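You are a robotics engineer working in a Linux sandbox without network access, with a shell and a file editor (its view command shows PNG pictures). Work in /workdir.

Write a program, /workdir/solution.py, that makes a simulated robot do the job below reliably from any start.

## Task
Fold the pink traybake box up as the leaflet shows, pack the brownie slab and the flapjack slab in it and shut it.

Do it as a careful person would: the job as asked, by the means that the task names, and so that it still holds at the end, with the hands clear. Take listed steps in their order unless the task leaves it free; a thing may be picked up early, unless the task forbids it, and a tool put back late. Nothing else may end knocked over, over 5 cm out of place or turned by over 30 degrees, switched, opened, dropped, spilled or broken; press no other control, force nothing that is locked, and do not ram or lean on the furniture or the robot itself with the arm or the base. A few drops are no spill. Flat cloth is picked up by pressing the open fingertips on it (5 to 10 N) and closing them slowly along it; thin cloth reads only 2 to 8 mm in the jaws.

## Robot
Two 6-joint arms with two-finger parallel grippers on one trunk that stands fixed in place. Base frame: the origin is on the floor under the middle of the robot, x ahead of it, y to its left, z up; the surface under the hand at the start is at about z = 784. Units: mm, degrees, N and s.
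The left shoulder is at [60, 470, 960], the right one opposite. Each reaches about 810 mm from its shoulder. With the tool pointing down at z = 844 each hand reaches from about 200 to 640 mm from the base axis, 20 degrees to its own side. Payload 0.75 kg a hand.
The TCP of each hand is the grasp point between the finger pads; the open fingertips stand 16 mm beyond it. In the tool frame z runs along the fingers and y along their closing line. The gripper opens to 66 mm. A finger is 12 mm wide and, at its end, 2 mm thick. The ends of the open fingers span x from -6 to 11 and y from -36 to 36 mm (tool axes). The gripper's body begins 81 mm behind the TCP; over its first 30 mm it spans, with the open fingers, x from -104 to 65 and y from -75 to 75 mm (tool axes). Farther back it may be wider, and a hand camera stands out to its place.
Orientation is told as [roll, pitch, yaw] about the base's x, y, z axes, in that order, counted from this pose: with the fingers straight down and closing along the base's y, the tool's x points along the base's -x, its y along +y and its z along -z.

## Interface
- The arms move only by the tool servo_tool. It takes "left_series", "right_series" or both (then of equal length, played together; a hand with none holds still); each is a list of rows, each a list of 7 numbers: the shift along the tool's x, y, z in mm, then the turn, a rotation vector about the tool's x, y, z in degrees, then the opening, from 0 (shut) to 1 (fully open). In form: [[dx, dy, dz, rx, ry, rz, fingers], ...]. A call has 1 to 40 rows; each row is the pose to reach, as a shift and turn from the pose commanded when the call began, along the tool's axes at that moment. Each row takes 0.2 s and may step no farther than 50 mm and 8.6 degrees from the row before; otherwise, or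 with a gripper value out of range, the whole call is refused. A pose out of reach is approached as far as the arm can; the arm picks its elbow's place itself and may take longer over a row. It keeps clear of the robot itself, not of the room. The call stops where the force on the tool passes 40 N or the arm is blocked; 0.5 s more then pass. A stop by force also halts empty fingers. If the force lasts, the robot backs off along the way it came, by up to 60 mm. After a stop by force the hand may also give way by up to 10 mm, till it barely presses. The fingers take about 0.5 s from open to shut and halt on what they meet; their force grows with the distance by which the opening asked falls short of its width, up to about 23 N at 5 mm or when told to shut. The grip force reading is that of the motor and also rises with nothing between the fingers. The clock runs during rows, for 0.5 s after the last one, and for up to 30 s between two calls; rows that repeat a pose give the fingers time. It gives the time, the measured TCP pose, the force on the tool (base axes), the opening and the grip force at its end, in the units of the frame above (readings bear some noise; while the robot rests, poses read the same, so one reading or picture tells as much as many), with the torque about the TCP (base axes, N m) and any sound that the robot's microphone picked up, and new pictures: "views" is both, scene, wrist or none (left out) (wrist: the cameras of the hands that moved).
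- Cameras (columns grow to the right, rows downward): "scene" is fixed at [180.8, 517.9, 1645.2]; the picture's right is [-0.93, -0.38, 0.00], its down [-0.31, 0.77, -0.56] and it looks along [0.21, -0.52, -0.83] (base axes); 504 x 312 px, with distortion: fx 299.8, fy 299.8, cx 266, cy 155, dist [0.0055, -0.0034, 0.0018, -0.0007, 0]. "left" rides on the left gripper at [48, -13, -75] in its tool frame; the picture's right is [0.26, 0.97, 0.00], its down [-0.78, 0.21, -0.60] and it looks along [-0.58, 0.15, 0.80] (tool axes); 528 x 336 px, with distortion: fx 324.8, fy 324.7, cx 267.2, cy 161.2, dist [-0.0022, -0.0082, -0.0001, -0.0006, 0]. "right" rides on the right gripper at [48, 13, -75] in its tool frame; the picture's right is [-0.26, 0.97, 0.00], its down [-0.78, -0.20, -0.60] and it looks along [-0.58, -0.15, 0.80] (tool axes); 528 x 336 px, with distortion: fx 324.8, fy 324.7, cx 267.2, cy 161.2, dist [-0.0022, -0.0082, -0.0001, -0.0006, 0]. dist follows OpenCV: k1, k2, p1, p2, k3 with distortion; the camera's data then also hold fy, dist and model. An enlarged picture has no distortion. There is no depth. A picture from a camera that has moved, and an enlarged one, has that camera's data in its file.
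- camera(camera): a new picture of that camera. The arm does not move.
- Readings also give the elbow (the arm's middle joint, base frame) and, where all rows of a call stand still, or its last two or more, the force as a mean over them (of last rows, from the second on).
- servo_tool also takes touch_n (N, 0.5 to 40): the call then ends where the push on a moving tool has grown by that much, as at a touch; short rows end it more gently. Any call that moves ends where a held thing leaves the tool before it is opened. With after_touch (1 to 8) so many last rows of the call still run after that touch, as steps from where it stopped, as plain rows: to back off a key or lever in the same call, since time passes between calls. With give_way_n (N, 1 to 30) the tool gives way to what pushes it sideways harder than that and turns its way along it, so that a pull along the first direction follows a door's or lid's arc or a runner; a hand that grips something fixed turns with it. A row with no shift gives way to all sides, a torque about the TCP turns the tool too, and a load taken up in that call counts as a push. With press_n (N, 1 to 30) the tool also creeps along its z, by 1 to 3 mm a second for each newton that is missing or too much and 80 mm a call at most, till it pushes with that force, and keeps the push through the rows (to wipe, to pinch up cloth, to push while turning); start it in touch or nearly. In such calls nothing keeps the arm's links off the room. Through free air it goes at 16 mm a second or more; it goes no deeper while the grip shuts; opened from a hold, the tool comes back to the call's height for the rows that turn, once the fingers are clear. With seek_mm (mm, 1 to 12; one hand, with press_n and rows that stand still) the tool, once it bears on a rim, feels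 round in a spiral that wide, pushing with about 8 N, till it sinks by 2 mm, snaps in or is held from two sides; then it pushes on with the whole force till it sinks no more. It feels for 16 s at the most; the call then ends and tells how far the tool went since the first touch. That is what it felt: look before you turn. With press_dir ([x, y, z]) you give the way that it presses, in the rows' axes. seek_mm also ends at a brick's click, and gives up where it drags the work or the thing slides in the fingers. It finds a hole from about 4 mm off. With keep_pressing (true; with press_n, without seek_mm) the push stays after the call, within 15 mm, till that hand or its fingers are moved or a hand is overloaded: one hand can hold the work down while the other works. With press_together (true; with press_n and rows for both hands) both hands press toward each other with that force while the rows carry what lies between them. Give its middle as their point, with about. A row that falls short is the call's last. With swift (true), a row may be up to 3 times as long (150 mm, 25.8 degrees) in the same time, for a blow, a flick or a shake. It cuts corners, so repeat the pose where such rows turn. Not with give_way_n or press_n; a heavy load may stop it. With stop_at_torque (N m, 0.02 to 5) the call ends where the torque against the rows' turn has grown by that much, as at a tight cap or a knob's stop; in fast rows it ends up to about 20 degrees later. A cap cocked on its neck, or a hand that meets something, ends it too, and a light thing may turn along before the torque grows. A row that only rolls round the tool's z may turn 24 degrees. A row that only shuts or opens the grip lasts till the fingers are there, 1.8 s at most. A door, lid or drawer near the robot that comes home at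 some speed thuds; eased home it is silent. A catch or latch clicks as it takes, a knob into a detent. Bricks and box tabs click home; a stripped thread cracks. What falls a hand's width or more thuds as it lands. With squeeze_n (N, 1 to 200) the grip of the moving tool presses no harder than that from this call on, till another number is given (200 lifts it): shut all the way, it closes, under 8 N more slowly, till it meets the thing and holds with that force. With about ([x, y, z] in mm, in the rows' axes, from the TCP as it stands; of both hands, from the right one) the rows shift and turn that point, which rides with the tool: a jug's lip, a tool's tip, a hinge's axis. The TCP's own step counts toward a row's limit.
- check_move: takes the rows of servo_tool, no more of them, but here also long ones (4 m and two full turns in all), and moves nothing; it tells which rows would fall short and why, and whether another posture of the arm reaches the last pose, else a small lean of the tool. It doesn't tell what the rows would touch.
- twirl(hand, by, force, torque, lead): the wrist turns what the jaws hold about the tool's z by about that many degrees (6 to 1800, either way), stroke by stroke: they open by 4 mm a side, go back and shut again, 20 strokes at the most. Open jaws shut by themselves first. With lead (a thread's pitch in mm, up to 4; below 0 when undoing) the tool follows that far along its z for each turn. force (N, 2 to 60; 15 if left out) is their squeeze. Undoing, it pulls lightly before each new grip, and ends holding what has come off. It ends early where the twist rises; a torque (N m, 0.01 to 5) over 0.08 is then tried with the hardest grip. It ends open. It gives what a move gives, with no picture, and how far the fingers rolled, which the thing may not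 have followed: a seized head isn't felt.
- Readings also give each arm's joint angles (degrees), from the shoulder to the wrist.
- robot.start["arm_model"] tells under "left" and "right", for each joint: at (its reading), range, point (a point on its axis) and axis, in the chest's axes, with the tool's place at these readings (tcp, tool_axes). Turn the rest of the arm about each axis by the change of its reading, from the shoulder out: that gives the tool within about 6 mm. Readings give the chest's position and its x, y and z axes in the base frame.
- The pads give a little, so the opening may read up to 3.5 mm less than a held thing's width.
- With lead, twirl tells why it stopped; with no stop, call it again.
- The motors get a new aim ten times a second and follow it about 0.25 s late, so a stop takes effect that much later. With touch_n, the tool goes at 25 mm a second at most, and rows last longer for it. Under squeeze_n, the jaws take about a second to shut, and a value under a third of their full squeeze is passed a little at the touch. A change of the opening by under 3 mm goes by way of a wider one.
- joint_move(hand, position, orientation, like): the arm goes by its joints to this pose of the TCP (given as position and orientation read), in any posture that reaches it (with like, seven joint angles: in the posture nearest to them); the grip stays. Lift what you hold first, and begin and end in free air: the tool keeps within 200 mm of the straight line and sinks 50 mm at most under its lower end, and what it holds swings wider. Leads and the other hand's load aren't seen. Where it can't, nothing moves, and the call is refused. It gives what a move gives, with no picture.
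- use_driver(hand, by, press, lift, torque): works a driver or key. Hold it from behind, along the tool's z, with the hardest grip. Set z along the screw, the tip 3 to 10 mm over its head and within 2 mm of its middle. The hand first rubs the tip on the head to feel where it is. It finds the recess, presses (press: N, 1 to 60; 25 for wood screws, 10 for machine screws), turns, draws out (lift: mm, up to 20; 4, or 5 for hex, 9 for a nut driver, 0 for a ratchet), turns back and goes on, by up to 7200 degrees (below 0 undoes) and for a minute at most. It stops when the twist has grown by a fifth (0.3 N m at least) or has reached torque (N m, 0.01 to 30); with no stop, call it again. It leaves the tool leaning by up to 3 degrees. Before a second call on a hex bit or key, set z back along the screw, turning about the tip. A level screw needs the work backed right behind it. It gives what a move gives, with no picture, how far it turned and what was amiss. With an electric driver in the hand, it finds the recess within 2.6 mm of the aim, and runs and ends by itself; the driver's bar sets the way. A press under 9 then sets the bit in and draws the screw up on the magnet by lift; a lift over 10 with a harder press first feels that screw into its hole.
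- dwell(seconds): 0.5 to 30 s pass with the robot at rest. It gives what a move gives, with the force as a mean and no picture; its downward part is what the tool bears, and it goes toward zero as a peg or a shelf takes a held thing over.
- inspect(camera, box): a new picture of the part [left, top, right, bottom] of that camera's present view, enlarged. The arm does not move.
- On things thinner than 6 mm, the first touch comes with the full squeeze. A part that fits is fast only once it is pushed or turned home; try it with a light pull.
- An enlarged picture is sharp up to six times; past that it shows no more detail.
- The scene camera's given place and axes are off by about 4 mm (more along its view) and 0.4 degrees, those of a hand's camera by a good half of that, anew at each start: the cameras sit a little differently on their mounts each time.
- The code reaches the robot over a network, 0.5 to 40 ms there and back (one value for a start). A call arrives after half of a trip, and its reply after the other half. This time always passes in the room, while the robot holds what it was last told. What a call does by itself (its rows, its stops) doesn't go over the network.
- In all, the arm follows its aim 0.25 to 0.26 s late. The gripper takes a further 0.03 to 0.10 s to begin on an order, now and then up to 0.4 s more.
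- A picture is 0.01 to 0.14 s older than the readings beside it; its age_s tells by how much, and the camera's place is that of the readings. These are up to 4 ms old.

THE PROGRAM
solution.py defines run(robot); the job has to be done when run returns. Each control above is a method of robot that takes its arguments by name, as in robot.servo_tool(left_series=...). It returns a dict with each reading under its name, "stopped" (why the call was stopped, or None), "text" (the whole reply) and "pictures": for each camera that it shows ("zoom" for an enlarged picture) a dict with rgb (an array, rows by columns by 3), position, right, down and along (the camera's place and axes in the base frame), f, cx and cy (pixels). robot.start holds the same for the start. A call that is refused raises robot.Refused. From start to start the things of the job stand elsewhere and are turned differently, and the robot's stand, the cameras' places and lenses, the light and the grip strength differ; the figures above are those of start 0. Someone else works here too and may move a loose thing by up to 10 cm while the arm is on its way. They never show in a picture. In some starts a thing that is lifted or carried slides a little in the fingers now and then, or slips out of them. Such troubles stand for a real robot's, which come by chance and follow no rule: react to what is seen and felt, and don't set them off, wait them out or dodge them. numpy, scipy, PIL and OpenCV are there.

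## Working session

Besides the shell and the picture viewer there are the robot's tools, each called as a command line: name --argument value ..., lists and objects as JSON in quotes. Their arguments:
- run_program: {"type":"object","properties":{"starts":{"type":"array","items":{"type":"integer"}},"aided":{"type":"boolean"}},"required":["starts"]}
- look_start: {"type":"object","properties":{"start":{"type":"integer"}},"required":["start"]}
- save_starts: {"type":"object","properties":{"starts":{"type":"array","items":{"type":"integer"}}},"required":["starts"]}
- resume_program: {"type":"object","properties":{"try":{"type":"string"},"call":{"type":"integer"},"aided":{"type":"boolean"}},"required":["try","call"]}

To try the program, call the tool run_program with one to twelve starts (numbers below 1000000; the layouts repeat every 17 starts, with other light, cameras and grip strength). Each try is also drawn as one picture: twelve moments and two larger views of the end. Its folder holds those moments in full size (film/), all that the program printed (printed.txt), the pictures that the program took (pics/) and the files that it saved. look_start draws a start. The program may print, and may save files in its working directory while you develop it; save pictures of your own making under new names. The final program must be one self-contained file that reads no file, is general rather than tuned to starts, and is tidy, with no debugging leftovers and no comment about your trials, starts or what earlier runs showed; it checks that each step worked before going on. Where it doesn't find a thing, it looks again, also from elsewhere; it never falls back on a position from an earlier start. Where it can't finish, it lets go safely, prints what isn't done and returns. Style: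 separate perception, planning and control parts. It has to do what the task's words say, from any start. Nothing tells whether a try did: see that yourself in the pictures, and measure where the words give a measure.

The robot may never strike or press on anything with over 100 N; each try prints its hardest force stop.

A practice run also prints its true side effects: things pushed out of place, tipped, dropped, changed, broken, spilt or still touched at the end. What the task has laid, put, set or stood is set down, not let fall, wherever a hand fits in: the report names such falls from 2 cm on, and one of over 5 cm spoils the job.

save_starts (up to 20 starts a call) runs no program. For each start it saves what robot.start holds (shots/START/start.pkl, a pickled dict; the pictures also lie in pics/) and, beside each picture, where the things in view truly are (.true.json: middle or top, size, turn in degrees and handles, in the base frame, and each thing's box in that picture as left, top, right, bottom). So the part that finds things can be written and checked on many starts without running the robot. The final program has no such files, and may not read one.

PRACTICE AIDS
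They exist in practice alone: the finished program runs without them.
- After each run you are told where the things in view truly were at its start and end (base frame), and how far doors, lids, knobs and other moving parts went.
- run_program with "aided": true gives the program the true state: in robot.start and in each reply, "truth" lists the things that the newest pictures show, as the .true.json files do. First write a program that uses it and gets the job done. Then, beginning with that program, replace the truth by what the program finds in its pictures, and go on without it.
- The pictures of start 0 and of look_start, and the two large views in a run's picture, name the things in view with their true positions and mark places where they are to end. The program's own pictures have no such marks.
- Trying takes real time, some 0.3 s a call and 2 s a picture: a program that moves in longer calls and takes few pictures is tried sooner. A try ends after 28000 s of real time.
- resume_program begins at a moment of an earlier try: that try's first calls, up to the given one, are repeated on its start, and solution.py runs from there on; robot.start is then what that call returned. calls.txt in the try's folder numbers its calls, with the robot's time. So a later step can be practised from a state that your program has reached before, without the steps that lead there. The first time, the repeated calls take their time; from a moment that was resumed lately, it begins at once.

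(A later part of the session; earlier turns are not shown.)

```bash
cd /workdir && ls && wc -l src/*.py dev/*.py
```

```text
__pycache__
design.py
dev
dry.py
ed.py
geo.py
lv.py
mk.py
mk.sh
mont.py
o.sh
pics
runs
shots
solution.py
src
st.py
start0
  300 src/a_geometry.py
  193 src/c_planning.py
  175 src/d_control.py
  231 src/e_job.py
   61 dev/arm.py
    1 dev/cal.py
   76 dev/ctl.py
   17 dev/e1.py
   17 dev/e2.py
   22 dev/e3.py
   23 dev/e4.py
   19 dev/e5.py
   20 dev/e6.py
   20 dev/e7.py
   13 dev/e8.py
  106 dev/harness.py
   48 dev/kin.py
   15 dev/off.py
    1 dev/state.py
   60 dev/vis.py
   24 dev/x.py
    2 dev/x1.py
 1444 total
```

View /workdir/pics/m.png

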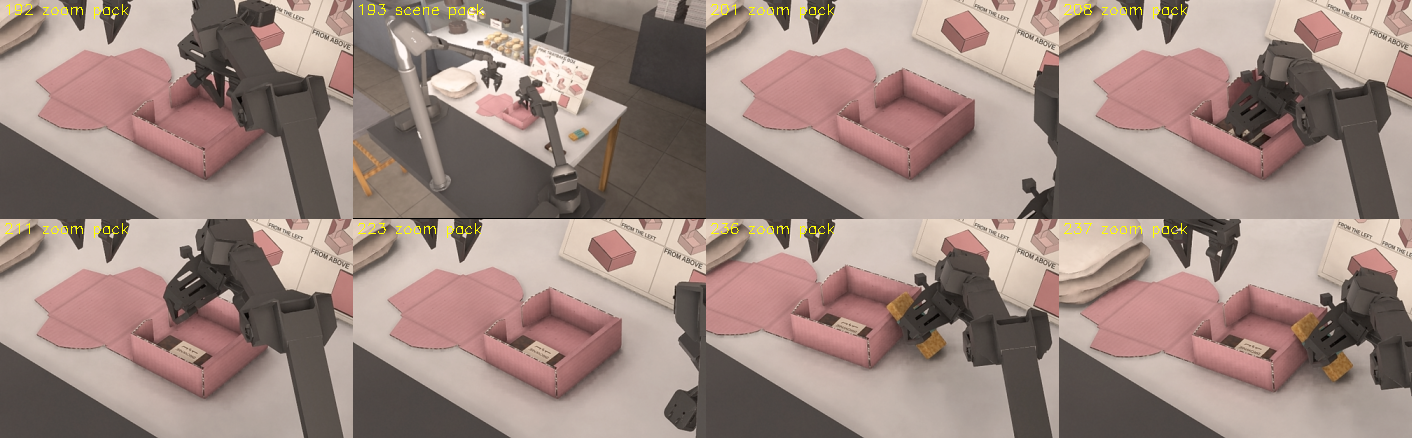

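```bash
cd /workdir && cat src/a_geometry.py
```

```text
"""Fold the pink traybake box, pack the brownie and the flapjack in it and shut it.

The file has four parts: geometry (box, hand and arm models), perception (finding
things and calibrating the arms from pictures), planning (hand paths in the box's
frame) and control (running the paths, and the job with its checks).

Box frame: origin on the table under the middle of the base, Y toward the lid,
X toward the far side wall, Z up. Units are mm, degrees, N and s.
"""
import re
from collections import namedtuple

import cv2
import numpy as np
from scipy import ndimage
from scipy.optimize import least_squares
from scipy.spatial import ConvexHull

# =============================================================================
# Geometry
# =============================================================================

TABLE_Z = 784.0
TABLE_FRICTION = 0.35
HANDS = ("left", "right")
EX, EY, EZ = np.eye(3)


def vec(*values):
    return np.array(values, float)


def unit(v):
    return np.asarray(v, float) / np.linalg.norm(v)


def sin(degrees):
    return np.sin(np.radians(degrees))


def cos(degrees):
    return np.cos(np.radians(degrees))


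def bearing(x, y):
    return np.degrees(np.arctan2(y, x))


def wrap(degrees, period=360.0):
    return (degrees + period / 2) % period - period / 2


def turn(rotation_vector):
    """Rotation matrix of a rotation vector in degrees."""
    return cv2.Rodrigues(np.radians(np.asarray(rotation_vector, float)))[0]


def turn_of(matrix):
    """Rotation vector, in degrees, of a rotation matrix."""
    axis = vec(matrix[2, 1] - matrix[1, 2], matrix[0, 2] - matrix[2, 0], matrix[1, 0] - matrix[0, 1]) / 2
    size = np.linalg.norm(axis)
    return axis * bearing((np.trace(matrix) - 1) / 2, size) / max(size, 1e-12)


def about_y(degrees):
    c, s = cos(degrees), sin(degrees)
    return np.array([[c, 0, s], [0, 1, 0], [-s, 0, c]])


def about_z(degrees):
    c, s = cos(degrees), sin(degrees)
    return np.array([[c, -s, 0], [s, c, 0], [0, 0, 1]])


class Frame(namedtuple("Frame", "p R")):
    """A rigid placement: origin p and axes R (as columns)."""

    @staticmethod
    def on_table(x, y, yaw):
        return Frame(vec(x, y, TABLE_Z), about_z(yaw))

    @property
    def yaw(self):
        return bearing(self.R[0, 0], self.R[1, 0])

    def out(self, points):
        return np.asarray(points, float) @ self.R.T + self.p

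    def into(self, points):
        return (np.asarray(points, float) - self.p) @ self.R

    def times(self, other):
        return Frame(self.out(other.p), self.R @ other.R)

    def inverse(self):
        return Frame(-self.p @ self.R, self.R.T)


# ---- the box ----------------------------------------------------------------

CARD = 2.8
Panel = namedtuple("Panel", "parent hinge outward outline")


def _panels():
    """The blank's panels as they lie flat, each after the panel that it hangs on."""
    def across(*half):
        return np.array(list(half) + [(-x, y) for x, y in half[::-1]], float)

    def strip(parent, y, *half):
        return Panel(parent, vec(0, y, CARD / 2), np.sign(y) * EY, across(*half))

    panels = {
        "base": Panel(None, None, None, across((81.5, -76.5), (81.5, 76.5))),
        "front wall": strip("base", -76.5, (83.1, -76.5), (83.1, -135.6)),
        "wall top": strip("front wall", -135.6, (78.7, -135.6), (78.7, -142.5)),
        "inner wall": strip("wall top", -142.5, (78.7, -142.5), (75.6, -198.1), (62, -198.1), (60, -201.1),
                            (29, -201.1), (27, -198.1)),
        "back wall": strip("base", 76.5, (81.4, 76.5), (81.4, 135.6)),
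        "lid": strip("back wall", 135.6, (77.7, 135.6), (77.7, 278.7)),
        "flap": strip("lid", 278.7, (72.2, 278.7), (60.5, 328.3)),
    }
    ear = np.array([(84.5, 73.2), (138.8, 73.2), (138.8, 112.3), (129, 132.3), (84.5, 132.3)])
    wall = np.array([(81.5, -73.4), (140.7, -73.4), (140.7, 73.4), (81.5, 73.4)])
    wing = np.array([(77.7, 141.9), (91.5, 146.7), (104.7, 157.6), (117.3, 174.7), (128.3, 197.8),
                     (128.3, 251), (77.7, 270.7)])
    for side, sx in (("near", -1), ("far", 1)):
        panels[f"{side} side"] = Panel("base", vec(81.5 * sx, 0, CARD / 2), sx * EX, wall * (sx, 1))
        panels[f"{side} wing"] = Panel("lid", vec(77 * sx, 0, CARD / 2), sx * EX, wing * (sx, 1))
        for end, sy in (("front", -1), ("back", 1)):
            panels[f"{side} {end} ear"] = Panel(f"{side} side", vec(0, 73.2 * sy, CARD / 2), sy * EY, ear * (sx, sy))
    return panels


PANELS = _panels()


def panel_frames(angles):
    """For each panel, the frame that takes its points from the flat blank to the folded box."""
    frames = {"base": Frame(np.zeros(3), np.eye(3))}
    for name, panel in PANELS.items():
        if panel.parent:
            R = turn(np.cross(panel.outward, EZ) * angles.get(name, 0.0))
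            frames[name] = frames[panel.parent].times(Frame(panel.hinge - R @ panel.hinge, R))
    return frames


def lifted(points, z):
    return np.column_stack([points, np.full(len(points), z)])


def rim_points(outline, step):
    """Points about `step` apart round a polygon."""
    return np.vstack([np.linspace(a, b, int(np.linalg.norm(b - a) / step) + 1, endpoint=False)
                      for a, b in zip(outline, np.roll(outline, -1, 0))])


def rest_angle(held_at):
    """Where a crease springs back to after it has been held at an angle for some seconds."""
    return 0.64 * max(0.0, held_at - 12)


SLABS = ("brownie", "flapjack")
SLAB = vec(46, 110, 18)  # a slab's frame lies on the table, with Y along its length

# ---- the hand ---------------------------------------------------------------

OPEN = 66.0
TIP = vec(2.5, 0, 16)  # the point midway between the fingertips, in the tool frame
DOWN = np.diag([-1.0, 1.0, -1.0])


class Solid:
    """A convex body."""

    def __init__(self, points):
        self.points = np.array(points, float)
        self.planes = np.unique(ConvexHull(self.points).equations.round(6), axis=0)

    @staticmethod
    def of_slices(*slices):
        """From rectangles (z, x from, x to, y from, y to)."""
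        return Solid([(x, y, z) for z, x0, x1, y0, y1 in slices for x in (x0, x1) for y in (y0, y1)])

    def distance(self, points):
        """A lower bound of each point's distance; negative inside."""
        return (points @ self.planes[:, :3].T + self.planes[:, 3]).max(-1)


# In tool axes, from TIP; the finger is the one on the +y side, with the jaws shut.
FINGER = Solid.of_slices((0, -5.2, 5.2, 0, 2.3), (-58, -23, 26, 5, 27), (-72, -27, 28, 6, 30), (-90, -19, 19, 6, 30))
PALM = (
    Solid.of_slices((-86, -19, 23, -76, 76), (-112, -19, 23, -76, 76)),  # rail
    Solid.of_slices((-100, -30, 32, -22, 22), (-225, -30, 30, -28, 28)),  # motor and wrist
    Solid.of_slices((-115, -108, -30, -23, 23), (-155, -108, -30, -23, 23)),  # bracket
    Solid.of_slices((-88, 30, 66, -28, 28), (-116, 30, 66, -28, 28)),  # camera
)


def finger_distance(points, gap, side):
    """Distance from one finger (side +1 or -1) of points given in the hand's frame."""
    return FINGER.distance(points * (1, side, 1) - gap / 2 * EY)


def hand_distance(points, gap):
    return np.min([finger_distance(points, gap, side) for side in (1, -1)] + [s.distance(points) for s in PALM], 0)


def hand_corners(gap):
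    """The corners of each of the hand's solids."""
    return [(FINGER.points + gap / 2 * EY) * (1, side, 1) for side in (1, -1)] + [s.points for s in PALM]


# ---- the arms ---------------------------------------------------------------

SHOULDER = {"left": vec(60, 470, 960), "right": vec(60, -470, 960)}
MIRROR = {"left": -1, "right": 1}
UPPER_ARM, FOREARM, WRIST_TO_TCP = vec(59.55, 0, 300), 300.0, 199.7
JOINT_RANGE = np.array([[-175, 175], [-104, 70], [24, 178], [-172, 172], [-103, 124], [-172, 172.0]])
STAND_FRONT, STAND_TOP = 182.0, 833.0
Chain = namedtuple("Chain", "points axes tool")


def chain(hand, q):
    """A point on each joint's axis, the axes, and the tool's frame."""
    s, shoulder = MIRROR[hand], SHOULDER[hand]
    R0 = about_z(s * q[0])
    R1 = R0 @ about_y(q[1])
    R2 = R1 @ about_y(q[2])
    R3 = R2 @ about_z(s * q[3])
    R = R3 @ about_y(q[4]) @ about_z(s * q[5])
    elbow = shoulder + R1 @ UPPER_ARM
    wrist = elbow + FOREARM * R2[:, 2]
    return Chain(np.array([shoulder, shoulder, elbow, wrist, wrist, wrist]),
                 np.array([s * EZ, R0[:, 1], R0[:, 1], s * R2[:, 2], R3[:, 1], s * R[:, 2]]),
                 Frame(wrist + WRIST_TO_TCP * R[:, 2], R))


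def joints_for(hand, tool):
    """Joint angles, elbow up and wrist bent down, for a tool frame; the arm is straight where it is too far."""
    s = MIRROR[hand]
    w = tool.p - WRIST_TO_TCP * tool.R[:, 2] - SHOULDER[hand]
    upper, crank = np.linalg.norm(UPPER_ARM), bearing(UPPER_ARM[2], UPPER_ARM[0])
    bend = np.degrees(np.arccos(np.clip((w @ w - upper ** 2 - FOREARM ** 2) / (2 * upper * FOREARM), -1, 1)))
    swing = bearing(w[0], w[1])
    lift = bearing(w[2], np.hypot(w[0], w[1])) - bearing(upper + FOREARM * cos(bend), FOREARM * sin(bend))
    M = (about_z(swing) @ about_y(lift + bend)).T @ tool.R
    return vec(s * swing, lift - crank, bend + crank, s * bearing(M[0, 2], M[1, 2]),
               bearing(M[2, 2], np.hypot(M[0, 2], M[1, 2])), s * bearing(-M[2, 0], M[2, 1]))


def gravity_levers(links):
    """Gravity's torque on each joint per unit of weight out along the upper arm, forearm, tool z and tool x."""
    points, axes, tool = links
    arms = np.array([(points[2] - points[1]) / FOREARM, (points[3] - points[2]) / FOREARM, tool.R[:, 2], tool.R[:, 0]])
    levers = np.outer(axes[:, 1], arms[:, 0]) - np.outer(axes[:, 0], arms[:, 1])
    levers[2:, 0] = levers[3:, 1] = 0
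    return levers


class ArmModel:
    """Tells from the joint readings where the fingertips and the hand's camera truly are."""

    # Unknowns: joint offsets, camera shift and tilt, stand shift and tilt, flex under weight, link lengths.
    OFFSET, CAMERA_SHIFT, CAMERA_TILT = slice(0, 6), slice(6, 9), slice(9, 12)
    STAND_SHIFT, STAND_TILT, FLEX, LENGTH = slice(12, 15), slice(15, 17), slice(17, 21), slice(21, 23)
    USUAL = np.r_[np.zeros(17), 0, 0.3, 0, 0, -1.5, -0.7]
    SPREAD = np.r_[[1.5] * 3, [3] * 3, [2.3] * 3, [0.25] * 3, 4, 4, 2, 0.7, 0.7, 0.7, 0.7, 0.4, 0.4, 2, 2]

    def __init__(self, hand, errors=USUAL):
        self.hand, self.errors = hand, np.array(errors)
        s = MIRROR[hand]
        right, along = unit([-0.2559 * s, 0.9667, 0]), unit([-0.5767, -0.15266 * s, 0.8025])
        mount = Frame(vec(47.7, 12.65 * s, -74.8), np.column_stack([right, np.cross(along, right), along]))
        self.mount = Frame(errors[self.CAMERA_SHIFT] - TIP, turn(errors[self.CAMERA_TILT])).times(mount)
        tilt = turn([*errors[self.STAND_TILT], 0])
        self.stand = Frame(SHOULDER[hand] - tilt @ SHOULDER[hand] + errors[self.STAND_SHIFT], tilt)

    def tips(self, q):
        levers = gravity_levers(chain(self.hand, q))
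        load = np.r_[levers[1:3] @ (1, 0.5, 0.15, 0), levers[3:5, 2]]
        points, _, tool = chain(self.hand, q + self.errors[self.OFFSET] + np.r_[0, self.errors[self.FLEX] * load, 0])
        longer = self.errors[self.LENGTH] @ (points[2:4] - points[1:3]) / FOREARM
        return self.stand.times(Frame(tool.out(TIP) + longer, tool.R))

    def camera(self, q):
        return self.tips(q).times(self.mount)

    def readings_for(self, tips):
        """The joint readings at which the fingertips are truly at this frame."""
        aim = Frame(tips.p - tips.R @ TIP - 15 * unit(tips.p - SHOULDER[self.hand]), tips.R)
        for _ in range(4):
            got = self.tips(joints_for(self.hand, aim))
            aim = Frame(aim.p + tips.p - got.p, tips.R @ got.R.T @ aim.R)
        return joints_for(self.hand, aim)


def reachable(model, tips):
    q = model.readings_for(tips)
    return bool(np.all(q > JOINT_RANGE[:, 0]) and np.all(q < JOINT_RANGE[:, 1]))
```

```bash
cd /workdir && cat src/c_planning.py src/d_control.py
```

```text
# =============================================================================
# Planning
# =============================================================================

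class Pose(namedtuple("Pose", "p R gap force", defaults=(OPEN, np.zeros(3)))):
    """Where the fingertips' midpoint is, the tool's axes, the opening, and the force that the hand is to exert."""

    def placed(self, frame):
        return Pose(frame.out(self.p), frame.R @ self.R, self.gap, frame.R @ self.force)

    def shifted(self, x=0.0, y=0.0, z=0.0):
        return self._replace(p=self.p + (x, y, z))

    def at_height(self, z):
        return self.shifted(z=z - self.p[2])

    def opened(self, gap):
        return self._replace(gap=gap)

    def pressing(self, newtons):
        return self._replace(force=-newtons * EZ)

    def toward(self, other, t):
        return Pose(self.p + t * (other.p - self.p), self.R @ turn(t * turn_of(self.R.T @ other.R)),
                    self.gap + t * (other.gap - self.gap), self.force + t * (other.force - self.force))


def facing(camera, lean_x=0.0, lean_y=0.0):
    """Tool axes with the hand's camera at this bearing and the wrist leaning toward +x and +y by these angles."""
    return turn([-lean_y, lean_x, 0]) @ about_z(camera - 180) @ DOWN


def parked(hand):
    return Pose(vec(340, -430 * MIRROR[hand], TABLE_Z + 220), facing(180))


def within_reach(hand, pose):
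    """A pose in the base frame, leaned toward the shoulder by as much as the arm's length needs."""
    R, axis = pose.R, unit(np.cross(pose.R[:, 2], pose.p - SHOULDER[hand]))
    for lean in range(1, 60):
        if np.linalg.norm(pose.p - (WRIST_TO_TCP + TIP[2]) * R[:, 2] - SHOULDER[hand]) < 588:
            break
        R = turn(axis * lean) @ pose.R
    return pose._replace(R=R)


def ease(hand, pose):
    """The least margin, in mm or degrees, that a pose in the base frame leaves to the arm's limits and the stand."""
    tool = Frame(pose.p - pose.R @ TIP, pose.R)
    q = joints_for(hand, tool)
    corners = np.vstack(hand_corners(pose.gap)) @ pose.R.T + pose.p
    return min(595 - np.linalg.norm(tool.out(-WRIST_TO_TCP * EZ) - SHOULDER[hand]), q[4] - 12, 120 - q[4],
               135 - abs(q[3]), 160 - abs(q[5]),
               np.maximum(corners[:, 0] - STAND_FRONT, corners[:, 2] - STAND_TOP).min() - 10)


def finger_at(point, R, side, gap=OPEN):
    """The pose with the tip of one finger at a point."""
    return Pose(point - side * gap / 2 * R[:, 1], R, gap)


def resting_on(point, R, gap=0.0):
    """The pose with the fingertips over a point and their lowest corner at its height."""
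    corners = np.vstack(hand_corners(gap)[:2]) @ R.T
    return Pose(vec(*point) - corners[:, 2].min() * EZ, R, gap)


def against(name, angles, spot, R, gap, sides, push=0.0):
    """The pose in which the given fingers bear on the outside of a panel, their tips at or behind a spot of it."""
    frame = panel_frames(angles)[name]
    normal = frame.R[:, 2]
    pose = finger_at(frame.out([*spot, 0]), R, np.mean(sides), gap)
    ends = np.vstack([(FINGER.points[:4] + gap / 2 * EY) * (1, side, 1) for side in sides])
    pose = pose.shifted(*(-normal * frame.into(ends @ R.T + pose.p)[:, 2].max()))
    rim = frame.out(lifted(rim_points(PANELS[name].outline, 2.0), 0))
    back = np.arange(0, 40, 0.25)
    local = (rim - pose.p + back[:, None, None] * normal) @ R
    clear = np.min([finger_distance(local, gap, side) for side in sides], (0, 2)) >= 0
    return pose.shifted(*(-normal * back[np.argmax(clear)]))._replace(force=push * normal)


def spot_on(name, along, out):
    """The point of a flat panel at a place along its crease and a distance out from it."""
    panel = PANELS[name]
    return (panel.hinge + panel.outward * out + np.abs(np.cross(panel.outward, EZ)) * along)[:2]


class Pinch:
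    """Lifts a flat panel: one fingertip stands just inside the crease, the other grips the free edge, the hand rolls."""

    START_ROLL = -2.5  # sets the outer fingertip a card's thickness lower than the inner one

    def __init__(self, name, along, width, camera):
        self.outward = PANELS[name].outward
        self.upright = facing(camera)
        self.inner_side = -np.sign(self.upright[:, 1] @ self.outward)
        self.foot = vec(*spot_on(name, along, (width - OPEN) / 2), CARD)

    def pose(self, roll=START_ROLL, gap=OPEN):
        R = turn(np.cross(self.outward, EZ) * roll) @ self.upright
        return finger_at(self.foot + self.outward * (OPEN - gap) / 2, R, self.inner_side, gap)


def scoop(name, stages, along, width, leans, push):
    """Paths that slip one finger under a raised free edge, and carry the panel through stages of crease angles."""
    outward = PANELS[name].outward
    side = np.sign(leans[0][:, 1] @ outward)
    edge = panel_frames(stages[0])[name].out([*spot_on(name, along, width), 0])
    low = vec(edge[0], edge[1], max(2.5, edge[2] - 14))
    entry = [finger_at(low + outward * reach, leans[0], side) for reach in (11, -4)]
    spot = spot_on(name, along, width - 11)
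    return entry, [against(name, angles, spot, R, OPEN, [side], push) for angles, R in zip(stages[1:], leans[1:])]


def blend(*stages, step=10.0):
    """Sets of crease angles that lead through the given ones in small steps."""
    out = [stages[0]]
    for goal in stages[1:]:
        start = out[-1]
        count = int(np.ceil(max(abs(goal[name] - start[name]) for name in goal) / step))
        out += [{**start, **{name: start[name] + (goal[name] - start[name]) * i / count for name in goal}}
                for i in range(1, count + 1)]
    return out


def side_fold(side, angles, to):
    name = f"{side} side"
    sx = PANELS[name].outward[0]
    stages = blend(angles, {name: 132}, {name: to})
    entry, path = scoop(name, stages, 54, 59.2, [facing(90, 20 * sx, 10 + 4 * sx)] * len(stages), 4.0)
    return entry, [pose._replace(force=pose.force * np.interp(stage[name], (132, 145), (1, 3)))
                   for pose, stage in zip(path, stages[1:])]


def ear_fold(name, angles, to):
    """One finger's inner face turns an ear in. It bears low on the ear, so that the side wall doesn't tip instead."""
    wall = PANELS[name].parent
    sx, sy = np.sign(PANELS[name].outline[0])
    stages = blend({**angles, name: angles[name] - 14}, {name: 10, wall: 85}, {name: to, wall: 89}, step=12)
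    camera = 180 - 90 * sx * sy
    side = np.sign(facing(camera)[0, 1] * sx)
    path = []
    for stage in stages:
        R = facing(camera + sx * sy * np.interp(stage[name], (0, 40, 140), (0, 40, 96)), 6 * sx, 9)
        path.append(against(name, stage, spot_on(name, 99 * sx, 46), R, 56.0, [side], 1.5 * (stage[name] > 0)))
    return path


def front_raise(angles):
    stages = blend(angles, {"front wall": 24, "wall top": 9, "inner wall": angles["inner wall"] + 12},
                   {"front wall": 88, "wall top": 12, "inner wall": 24}, step=8)
    return scoop("inner wall", stages, -12, 55.6, [facing(180, x, y) for x, y in np.linspace((-3, -26), (-14, -50), len(stages))], 2.0)


def front_roll(angles):
    """One finger turns the inner wall over and down; the other comes down outside the front wall and keeps it upright."""
    def spot(stage):
        frame = panel_frames(stage)["inner wall"]
        return frame.out([*spot_on("inner wall", -8, 42), 0]), frame.R[:, 2]

    R = facing(180, -10, -36)
    path = [finger_at(spot(stage)[0], R, 1, 50.0)
            for stage in blend(angles, {"front wall": 82, "wall top": 12, "inner wall": 22}, step=13)]
    for fold, wall, lean in ((52, 87, 36), (70, 88, 34), (90, 88, 28), (110, 88, 18), (130, 89, 8), (148, 90, -1)):
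        tip, inward = spot({"front wall": wall, "wall top": fold / 2, "inner wall": fold / 2})
        pose = finger_at(tip, facing(180, -10, -lean), 1, min((tip[1] + 77.9 + 40 * cos(wall)) / cos(lean), OPEN))
        path.append(pose.pressing(-3 * inward[2]))
    return path


def wall_squeeze(lean, gap=0.0):
    return Pose(vec(-8, -71, 25), facing(180, -10, -lean), gap)


def slab_grips(slab, leans, rolls):
    """Ways to grip a slab across: the frame that it is taken in, and the hand's pose in that frame."""
    return [(slab.times(Frame(np.zeros(3), about_z(flip))), resting_on((0, 2, 7), facing(camera, roll, -lean), SLAB[0]))
            for roll in rolls for lean in leans for camera in (90, -90) for flip in (0, 180)]


def wing_fold(side, angles, to):
    name = f"{side} wing"
    sx = PANELS[name].outward[0]
    stages = blend(angles, {name: to})
    leans = [facing(90, x * sx, y) for x, y in np.linspace((20, 4), (32, 17), len(stages))]
    return scoop(name, stages, 234, 51.3, leans, 4.0)


def flap_fold(angles, to):
    stages = blend(angles, {"flap": to})
    return scoop("flap", stages, 0, 49.6, [facing(180, 0, 26)] * len(stages), 4.0)


# =============================================================================
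# Control
# =============================================================================

class Trouble(Exception):
    """A step didn't work."""


def tool_frame(reading, hand):
    roll, pitch, yaw = reading[f"{hand}_orientation"]
    return Frame(vec(*reading[f"{hand}_position"]), about_z(yaw) @ about_y(pitch) @ turn(roll * EX) @ DOWN)


def roll_pitch_yaw(R):
    M = R @ DOWN
    return bearing(vec(M[2, 2], np.hypot(M[0, 0], M[1, 0]), M[0, 0]), vec(M[2, 1], -M[2, 0], M[1, 0])).tolist()


class Arm:
    """Turns wanted poses into commands that allow for the soft joints' sag, friction and give."""

    FRICTION = vec(0.11, 0.0, 0.42, 0.19, 0.2, 0.24)  # degrees by which a moving joint trails
    LOADED_FRICTION = vec(0, 0.78, 0, 0, 0, 0)  # and more of that for each degree of sag
    GIVE = vec(0.75, 0.216, 0.252, 0.73, 1.0, 5.0)  # degrees per N m
    SAG = np.array([[0, 0, 0, 0], [1, 0.45, 0.15, 0], [0, 0.5, 0.05, 0], [0, 0, 0.48, -0.07], [0, 0, 0.35, -0.04],
                    [0, 0, 0, -0.15]])

    def __init__(self, hand, reading):
        self.hand, self.model = hand, ArmModel(hand)
        self.read(reading)
        self.restart(tool_frame(reading, hand), self.width, exact=False)

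    def read(self, reading):
        joints = np.delete(reading[f"{self.hand}_joint angles"], 2)
        from_tool = joints_for(self.hand, tool_frame(reading, self.hand))
        self.joints = (joints + from_tool) / 2 if np.abs(joints - from_tool).max() < 0.5 else joints
        self.width = reading[f"{self.hand}_grip_width"]

    def restart(self, commanded, gap, exact):
        """Carries on from where the arm is; `exact` tells whether the commanded frame is known or only guessed."""
        self.exact = exact
        self.commanded, self.aim, self.trim, self.way = commanded, self.joints, np.zeros(6), np.zeros(6)
        self.pose = Pose(*self.tips, min(gap, OPEN))

    @property
    def tips(self):
        return self.model.tips(self.joints)

    def command(self, pose, moving=True):
        """The tool frame to ask for next, so that the hand gets to a pose."""
        aim = self.model.readings_for(pose)
        links = chain(self.hand, aim)
        torque = np.cross(links.axes, (pose.p - links.points) / 1000) @ pose.force
        sag = np.sum(gravity_levers(links) * self.SAG, 1)
        give = self.GIVE * torque
        aim = aim + give
        self.way = np.clip(self.way + (aim - self.aim) / 0.05, -1, 1) * moving
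        self.aim, self.pose = aim, pose
        return chain(self.hand, aim - sag + (self.FRICTION + self.LOADED_FRICTION * np.abs(sag - give)) * self.way + self.trim).tool


class Rig:
    """Moves both arms along paths of true poses in the base frame."""

    MAX_ROWS, MAX_SHIFT, MAX_TURN = 40, 48.0, 8.3

    def __init__(self, robot):
        self.robot, self.reply, self.carrying = robot, robot.start, False
        self.arms = {hand: Arm(hand, robot.start) for hand in HANDS}

    def take(self, reply):
        self.reply = reply
        for arm in self.arms.values():
            arm.read(reply)

    def move(self, left=None, right=None, step=30.0, spin=6.5, **options):
        """Runs the hands through their poses together, by `step` mm and `spin` degrees a row at most."""
        paths = {hand: [self.arms[hand].pose] + path for hand, path in zip(HANDS, (left, right)) if path}
        poses = {hand: [] for hand in paths}
        for i in range(1, max(map(len, paths.values()))):
            legs = {hand: (path[min(i, len(path)) - 1], path[min(i, len(path) - 1)]) for hand, path in paths.items()}
            count = int(np.ceil(max(max(np.linalg.norm(b.p - a.p) / step, np.linalg.norm(turn_of(a.R.T @ b.R)) / spin,
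                                        np.linalg.norm(b.force - a.force) / 7, abs(b.gap - a.gap) / 34, 1)
                                    for a, b in legs.values())))
            for hand, (a, b) in legs.items():
                poses[hand] += [a.toward(b, k / count) for k in range(1, count + 1)]
        for hand, path in poses.items():
            if not all(reachable(self.arms[hand].model, pose) for pose in path):
                raise Trouble(f"the {hand} hand can't reach that far")
        commands = {}
        for hand, path in poses.items():
            arm = self.arms[hand]
            commands[hand] = [Pose(*arm.command(pose), pose.gap) for pose in path + path[-1:]]
            commands[hand].append(Pose(*arm.command(path[-1], moving=False), path[-1].gap))
        self._send(commands, options)

    def _within_limits(self, commands):
        """Splits the steps that are longer than a row may be."""
        out = {hand: [Pose(*self.arms[hand].commanded, path[0].gap)] for hand, path in commands.items()}
        for row in zip(*commands.values()):
            legs = [(path[-1], goal) for path, goal in zip(out.values(), row)]
            count = int(np.ceil(max(max(np.linalg.norm(b.p - a.p) / self.MAX_SHIFT,
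                                        np.linalg.norm(turn_of(a.R.T @ b.R)) / self.MAX_TURN, 1) for a, b in legs)))
            for path, (a, b) in zip(out.values(), legs):
                path += [a.toward(b, k / count) for k in range(1, count + 1)]
        return {hand: path[1:] for hand, path in out.items()}

    def _send(self, commands, options):
        while any(commands.values()):
            commands, series = self._within_limits(commands), {}
            for hand, path in commands.items():
                start = self.arms[hand].commanded
                series[hand] = np.array([[*start.into(pose.p), *turn_of(start.R.T @ pose.R),
                                          np.clip(pose.gap / OPEN, 0, 1)] for pose in path[:self.MAX_ROWS]])
            small_turn = np.all([np.linalg.norm(rows[:, 3:6], axis=1) < 45 for rows in series.values()], 0)
            count = len(small_turn) if small_turn.all() else int(np.argmin(small_turn))
            self.take(self.robot.servo_tool(
                **{f"{hand}_series": rows[:count].tolist() for hand, rows in series.items()}, **options))
            stop = self.reply["stopped"] or ("a pose was out of reach" if "out of reach" in self.reply["text"] else "")
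            if "left the tool" in stop and not self.carrying:
                commands = self._after_stop(commands, int(re.search(r"\d+", stop).group()))
            elif stop:
                for hand, arm in self.arms.items():
                    arm.restart(tool_frame(self.reply, hand), arm.width, exact=False)
                raise Trouble(stop)
            else:
                for hand, path in commands.items():
                    self.arms[hand].commanded = Frame(*path[count - 1][:2])
                    del path[:count]

    def _after_stop(self, commands, row):
        """What both hands still have to do when a panel, leaving a finger, has stopped a call and slackened them."""
        rest = {hand: path[row:] or path[-1:] for hand, path in commands.items()}
        count = max(map(len, rest.values()))
        for hand, arm in self.arms.items():
            rest.setdefault(hand, [Pose(*arm.commanded, arm.pose.gap)] * count)
            arm.commanded, arm.exact = tool_frame(self.reply, hand), False
        return rest

    def swing(self, **goals):
        """Takes hands through free air to far poses, turning each joint evenly."""
        for hand in goals:
            if not self.arms[hand].exact:
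                self.jump(hand, self.arms[hand].pose)
        goals = {hand: within_reach(hand, goal) for hand, goal in goals.items()}
        ends = {hand: (self.arms[hand].model.readings_for(self.arms[hand].pose),
                       self.arms[hand].model.readings_for(goal)) for hand, goal in goals.items()}
        count = int(max(np.abs((b - a) / (4, 4, 6, 7, 7, 7)).max() for a, b in ends.values())) + 1
        paths = {}
        for hand, (a, b) in ends.items():
            start, goal = self.arms[hand].pose, goals[hand]
            paths[hand] = [within_reach(hand, Pose(start.p + t * (goal.p - start.p), self.arms[hand].model.tips(a + t * (b - a)).R, goal.gap))
                           for t in np.arange(1, count + 1) / count]
        self.move(**paths, step=42, spin=8)

    def jump(self, hand, pose):
        """A joint move through free air, after which the commanded pose is known exactly."""
        arm = self.arms[hand]
        tool = arm.command(pose.opened(arm.pose.gap), moving=False)
        self.take(self.robot.joint_move(hand=hand, position=tool.p.tolist(), orientation=roll_pitch_yaw(tool.R),
                                        like=np.insert(joints_for(hand, tool), 2, 0).tolist()))
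        arm.restart(tool, arm.pose.gap, exact=True)

    def settle(self, *hands):
        """Takes out what the hands, in free air, still miss their poses by."""
        for hand in hands:
            arm = self.arms[hand]
            miss = arm.aim - arm.joints
            arm.trim, arm.aim = arm.trim + miss, arm.joints
        self.move(**{hand: [self.arms[hand].pose] for hand in hands})

    def wait(self, seconds):
        self.take(self.robot.dwell(seconds=seconds))
```

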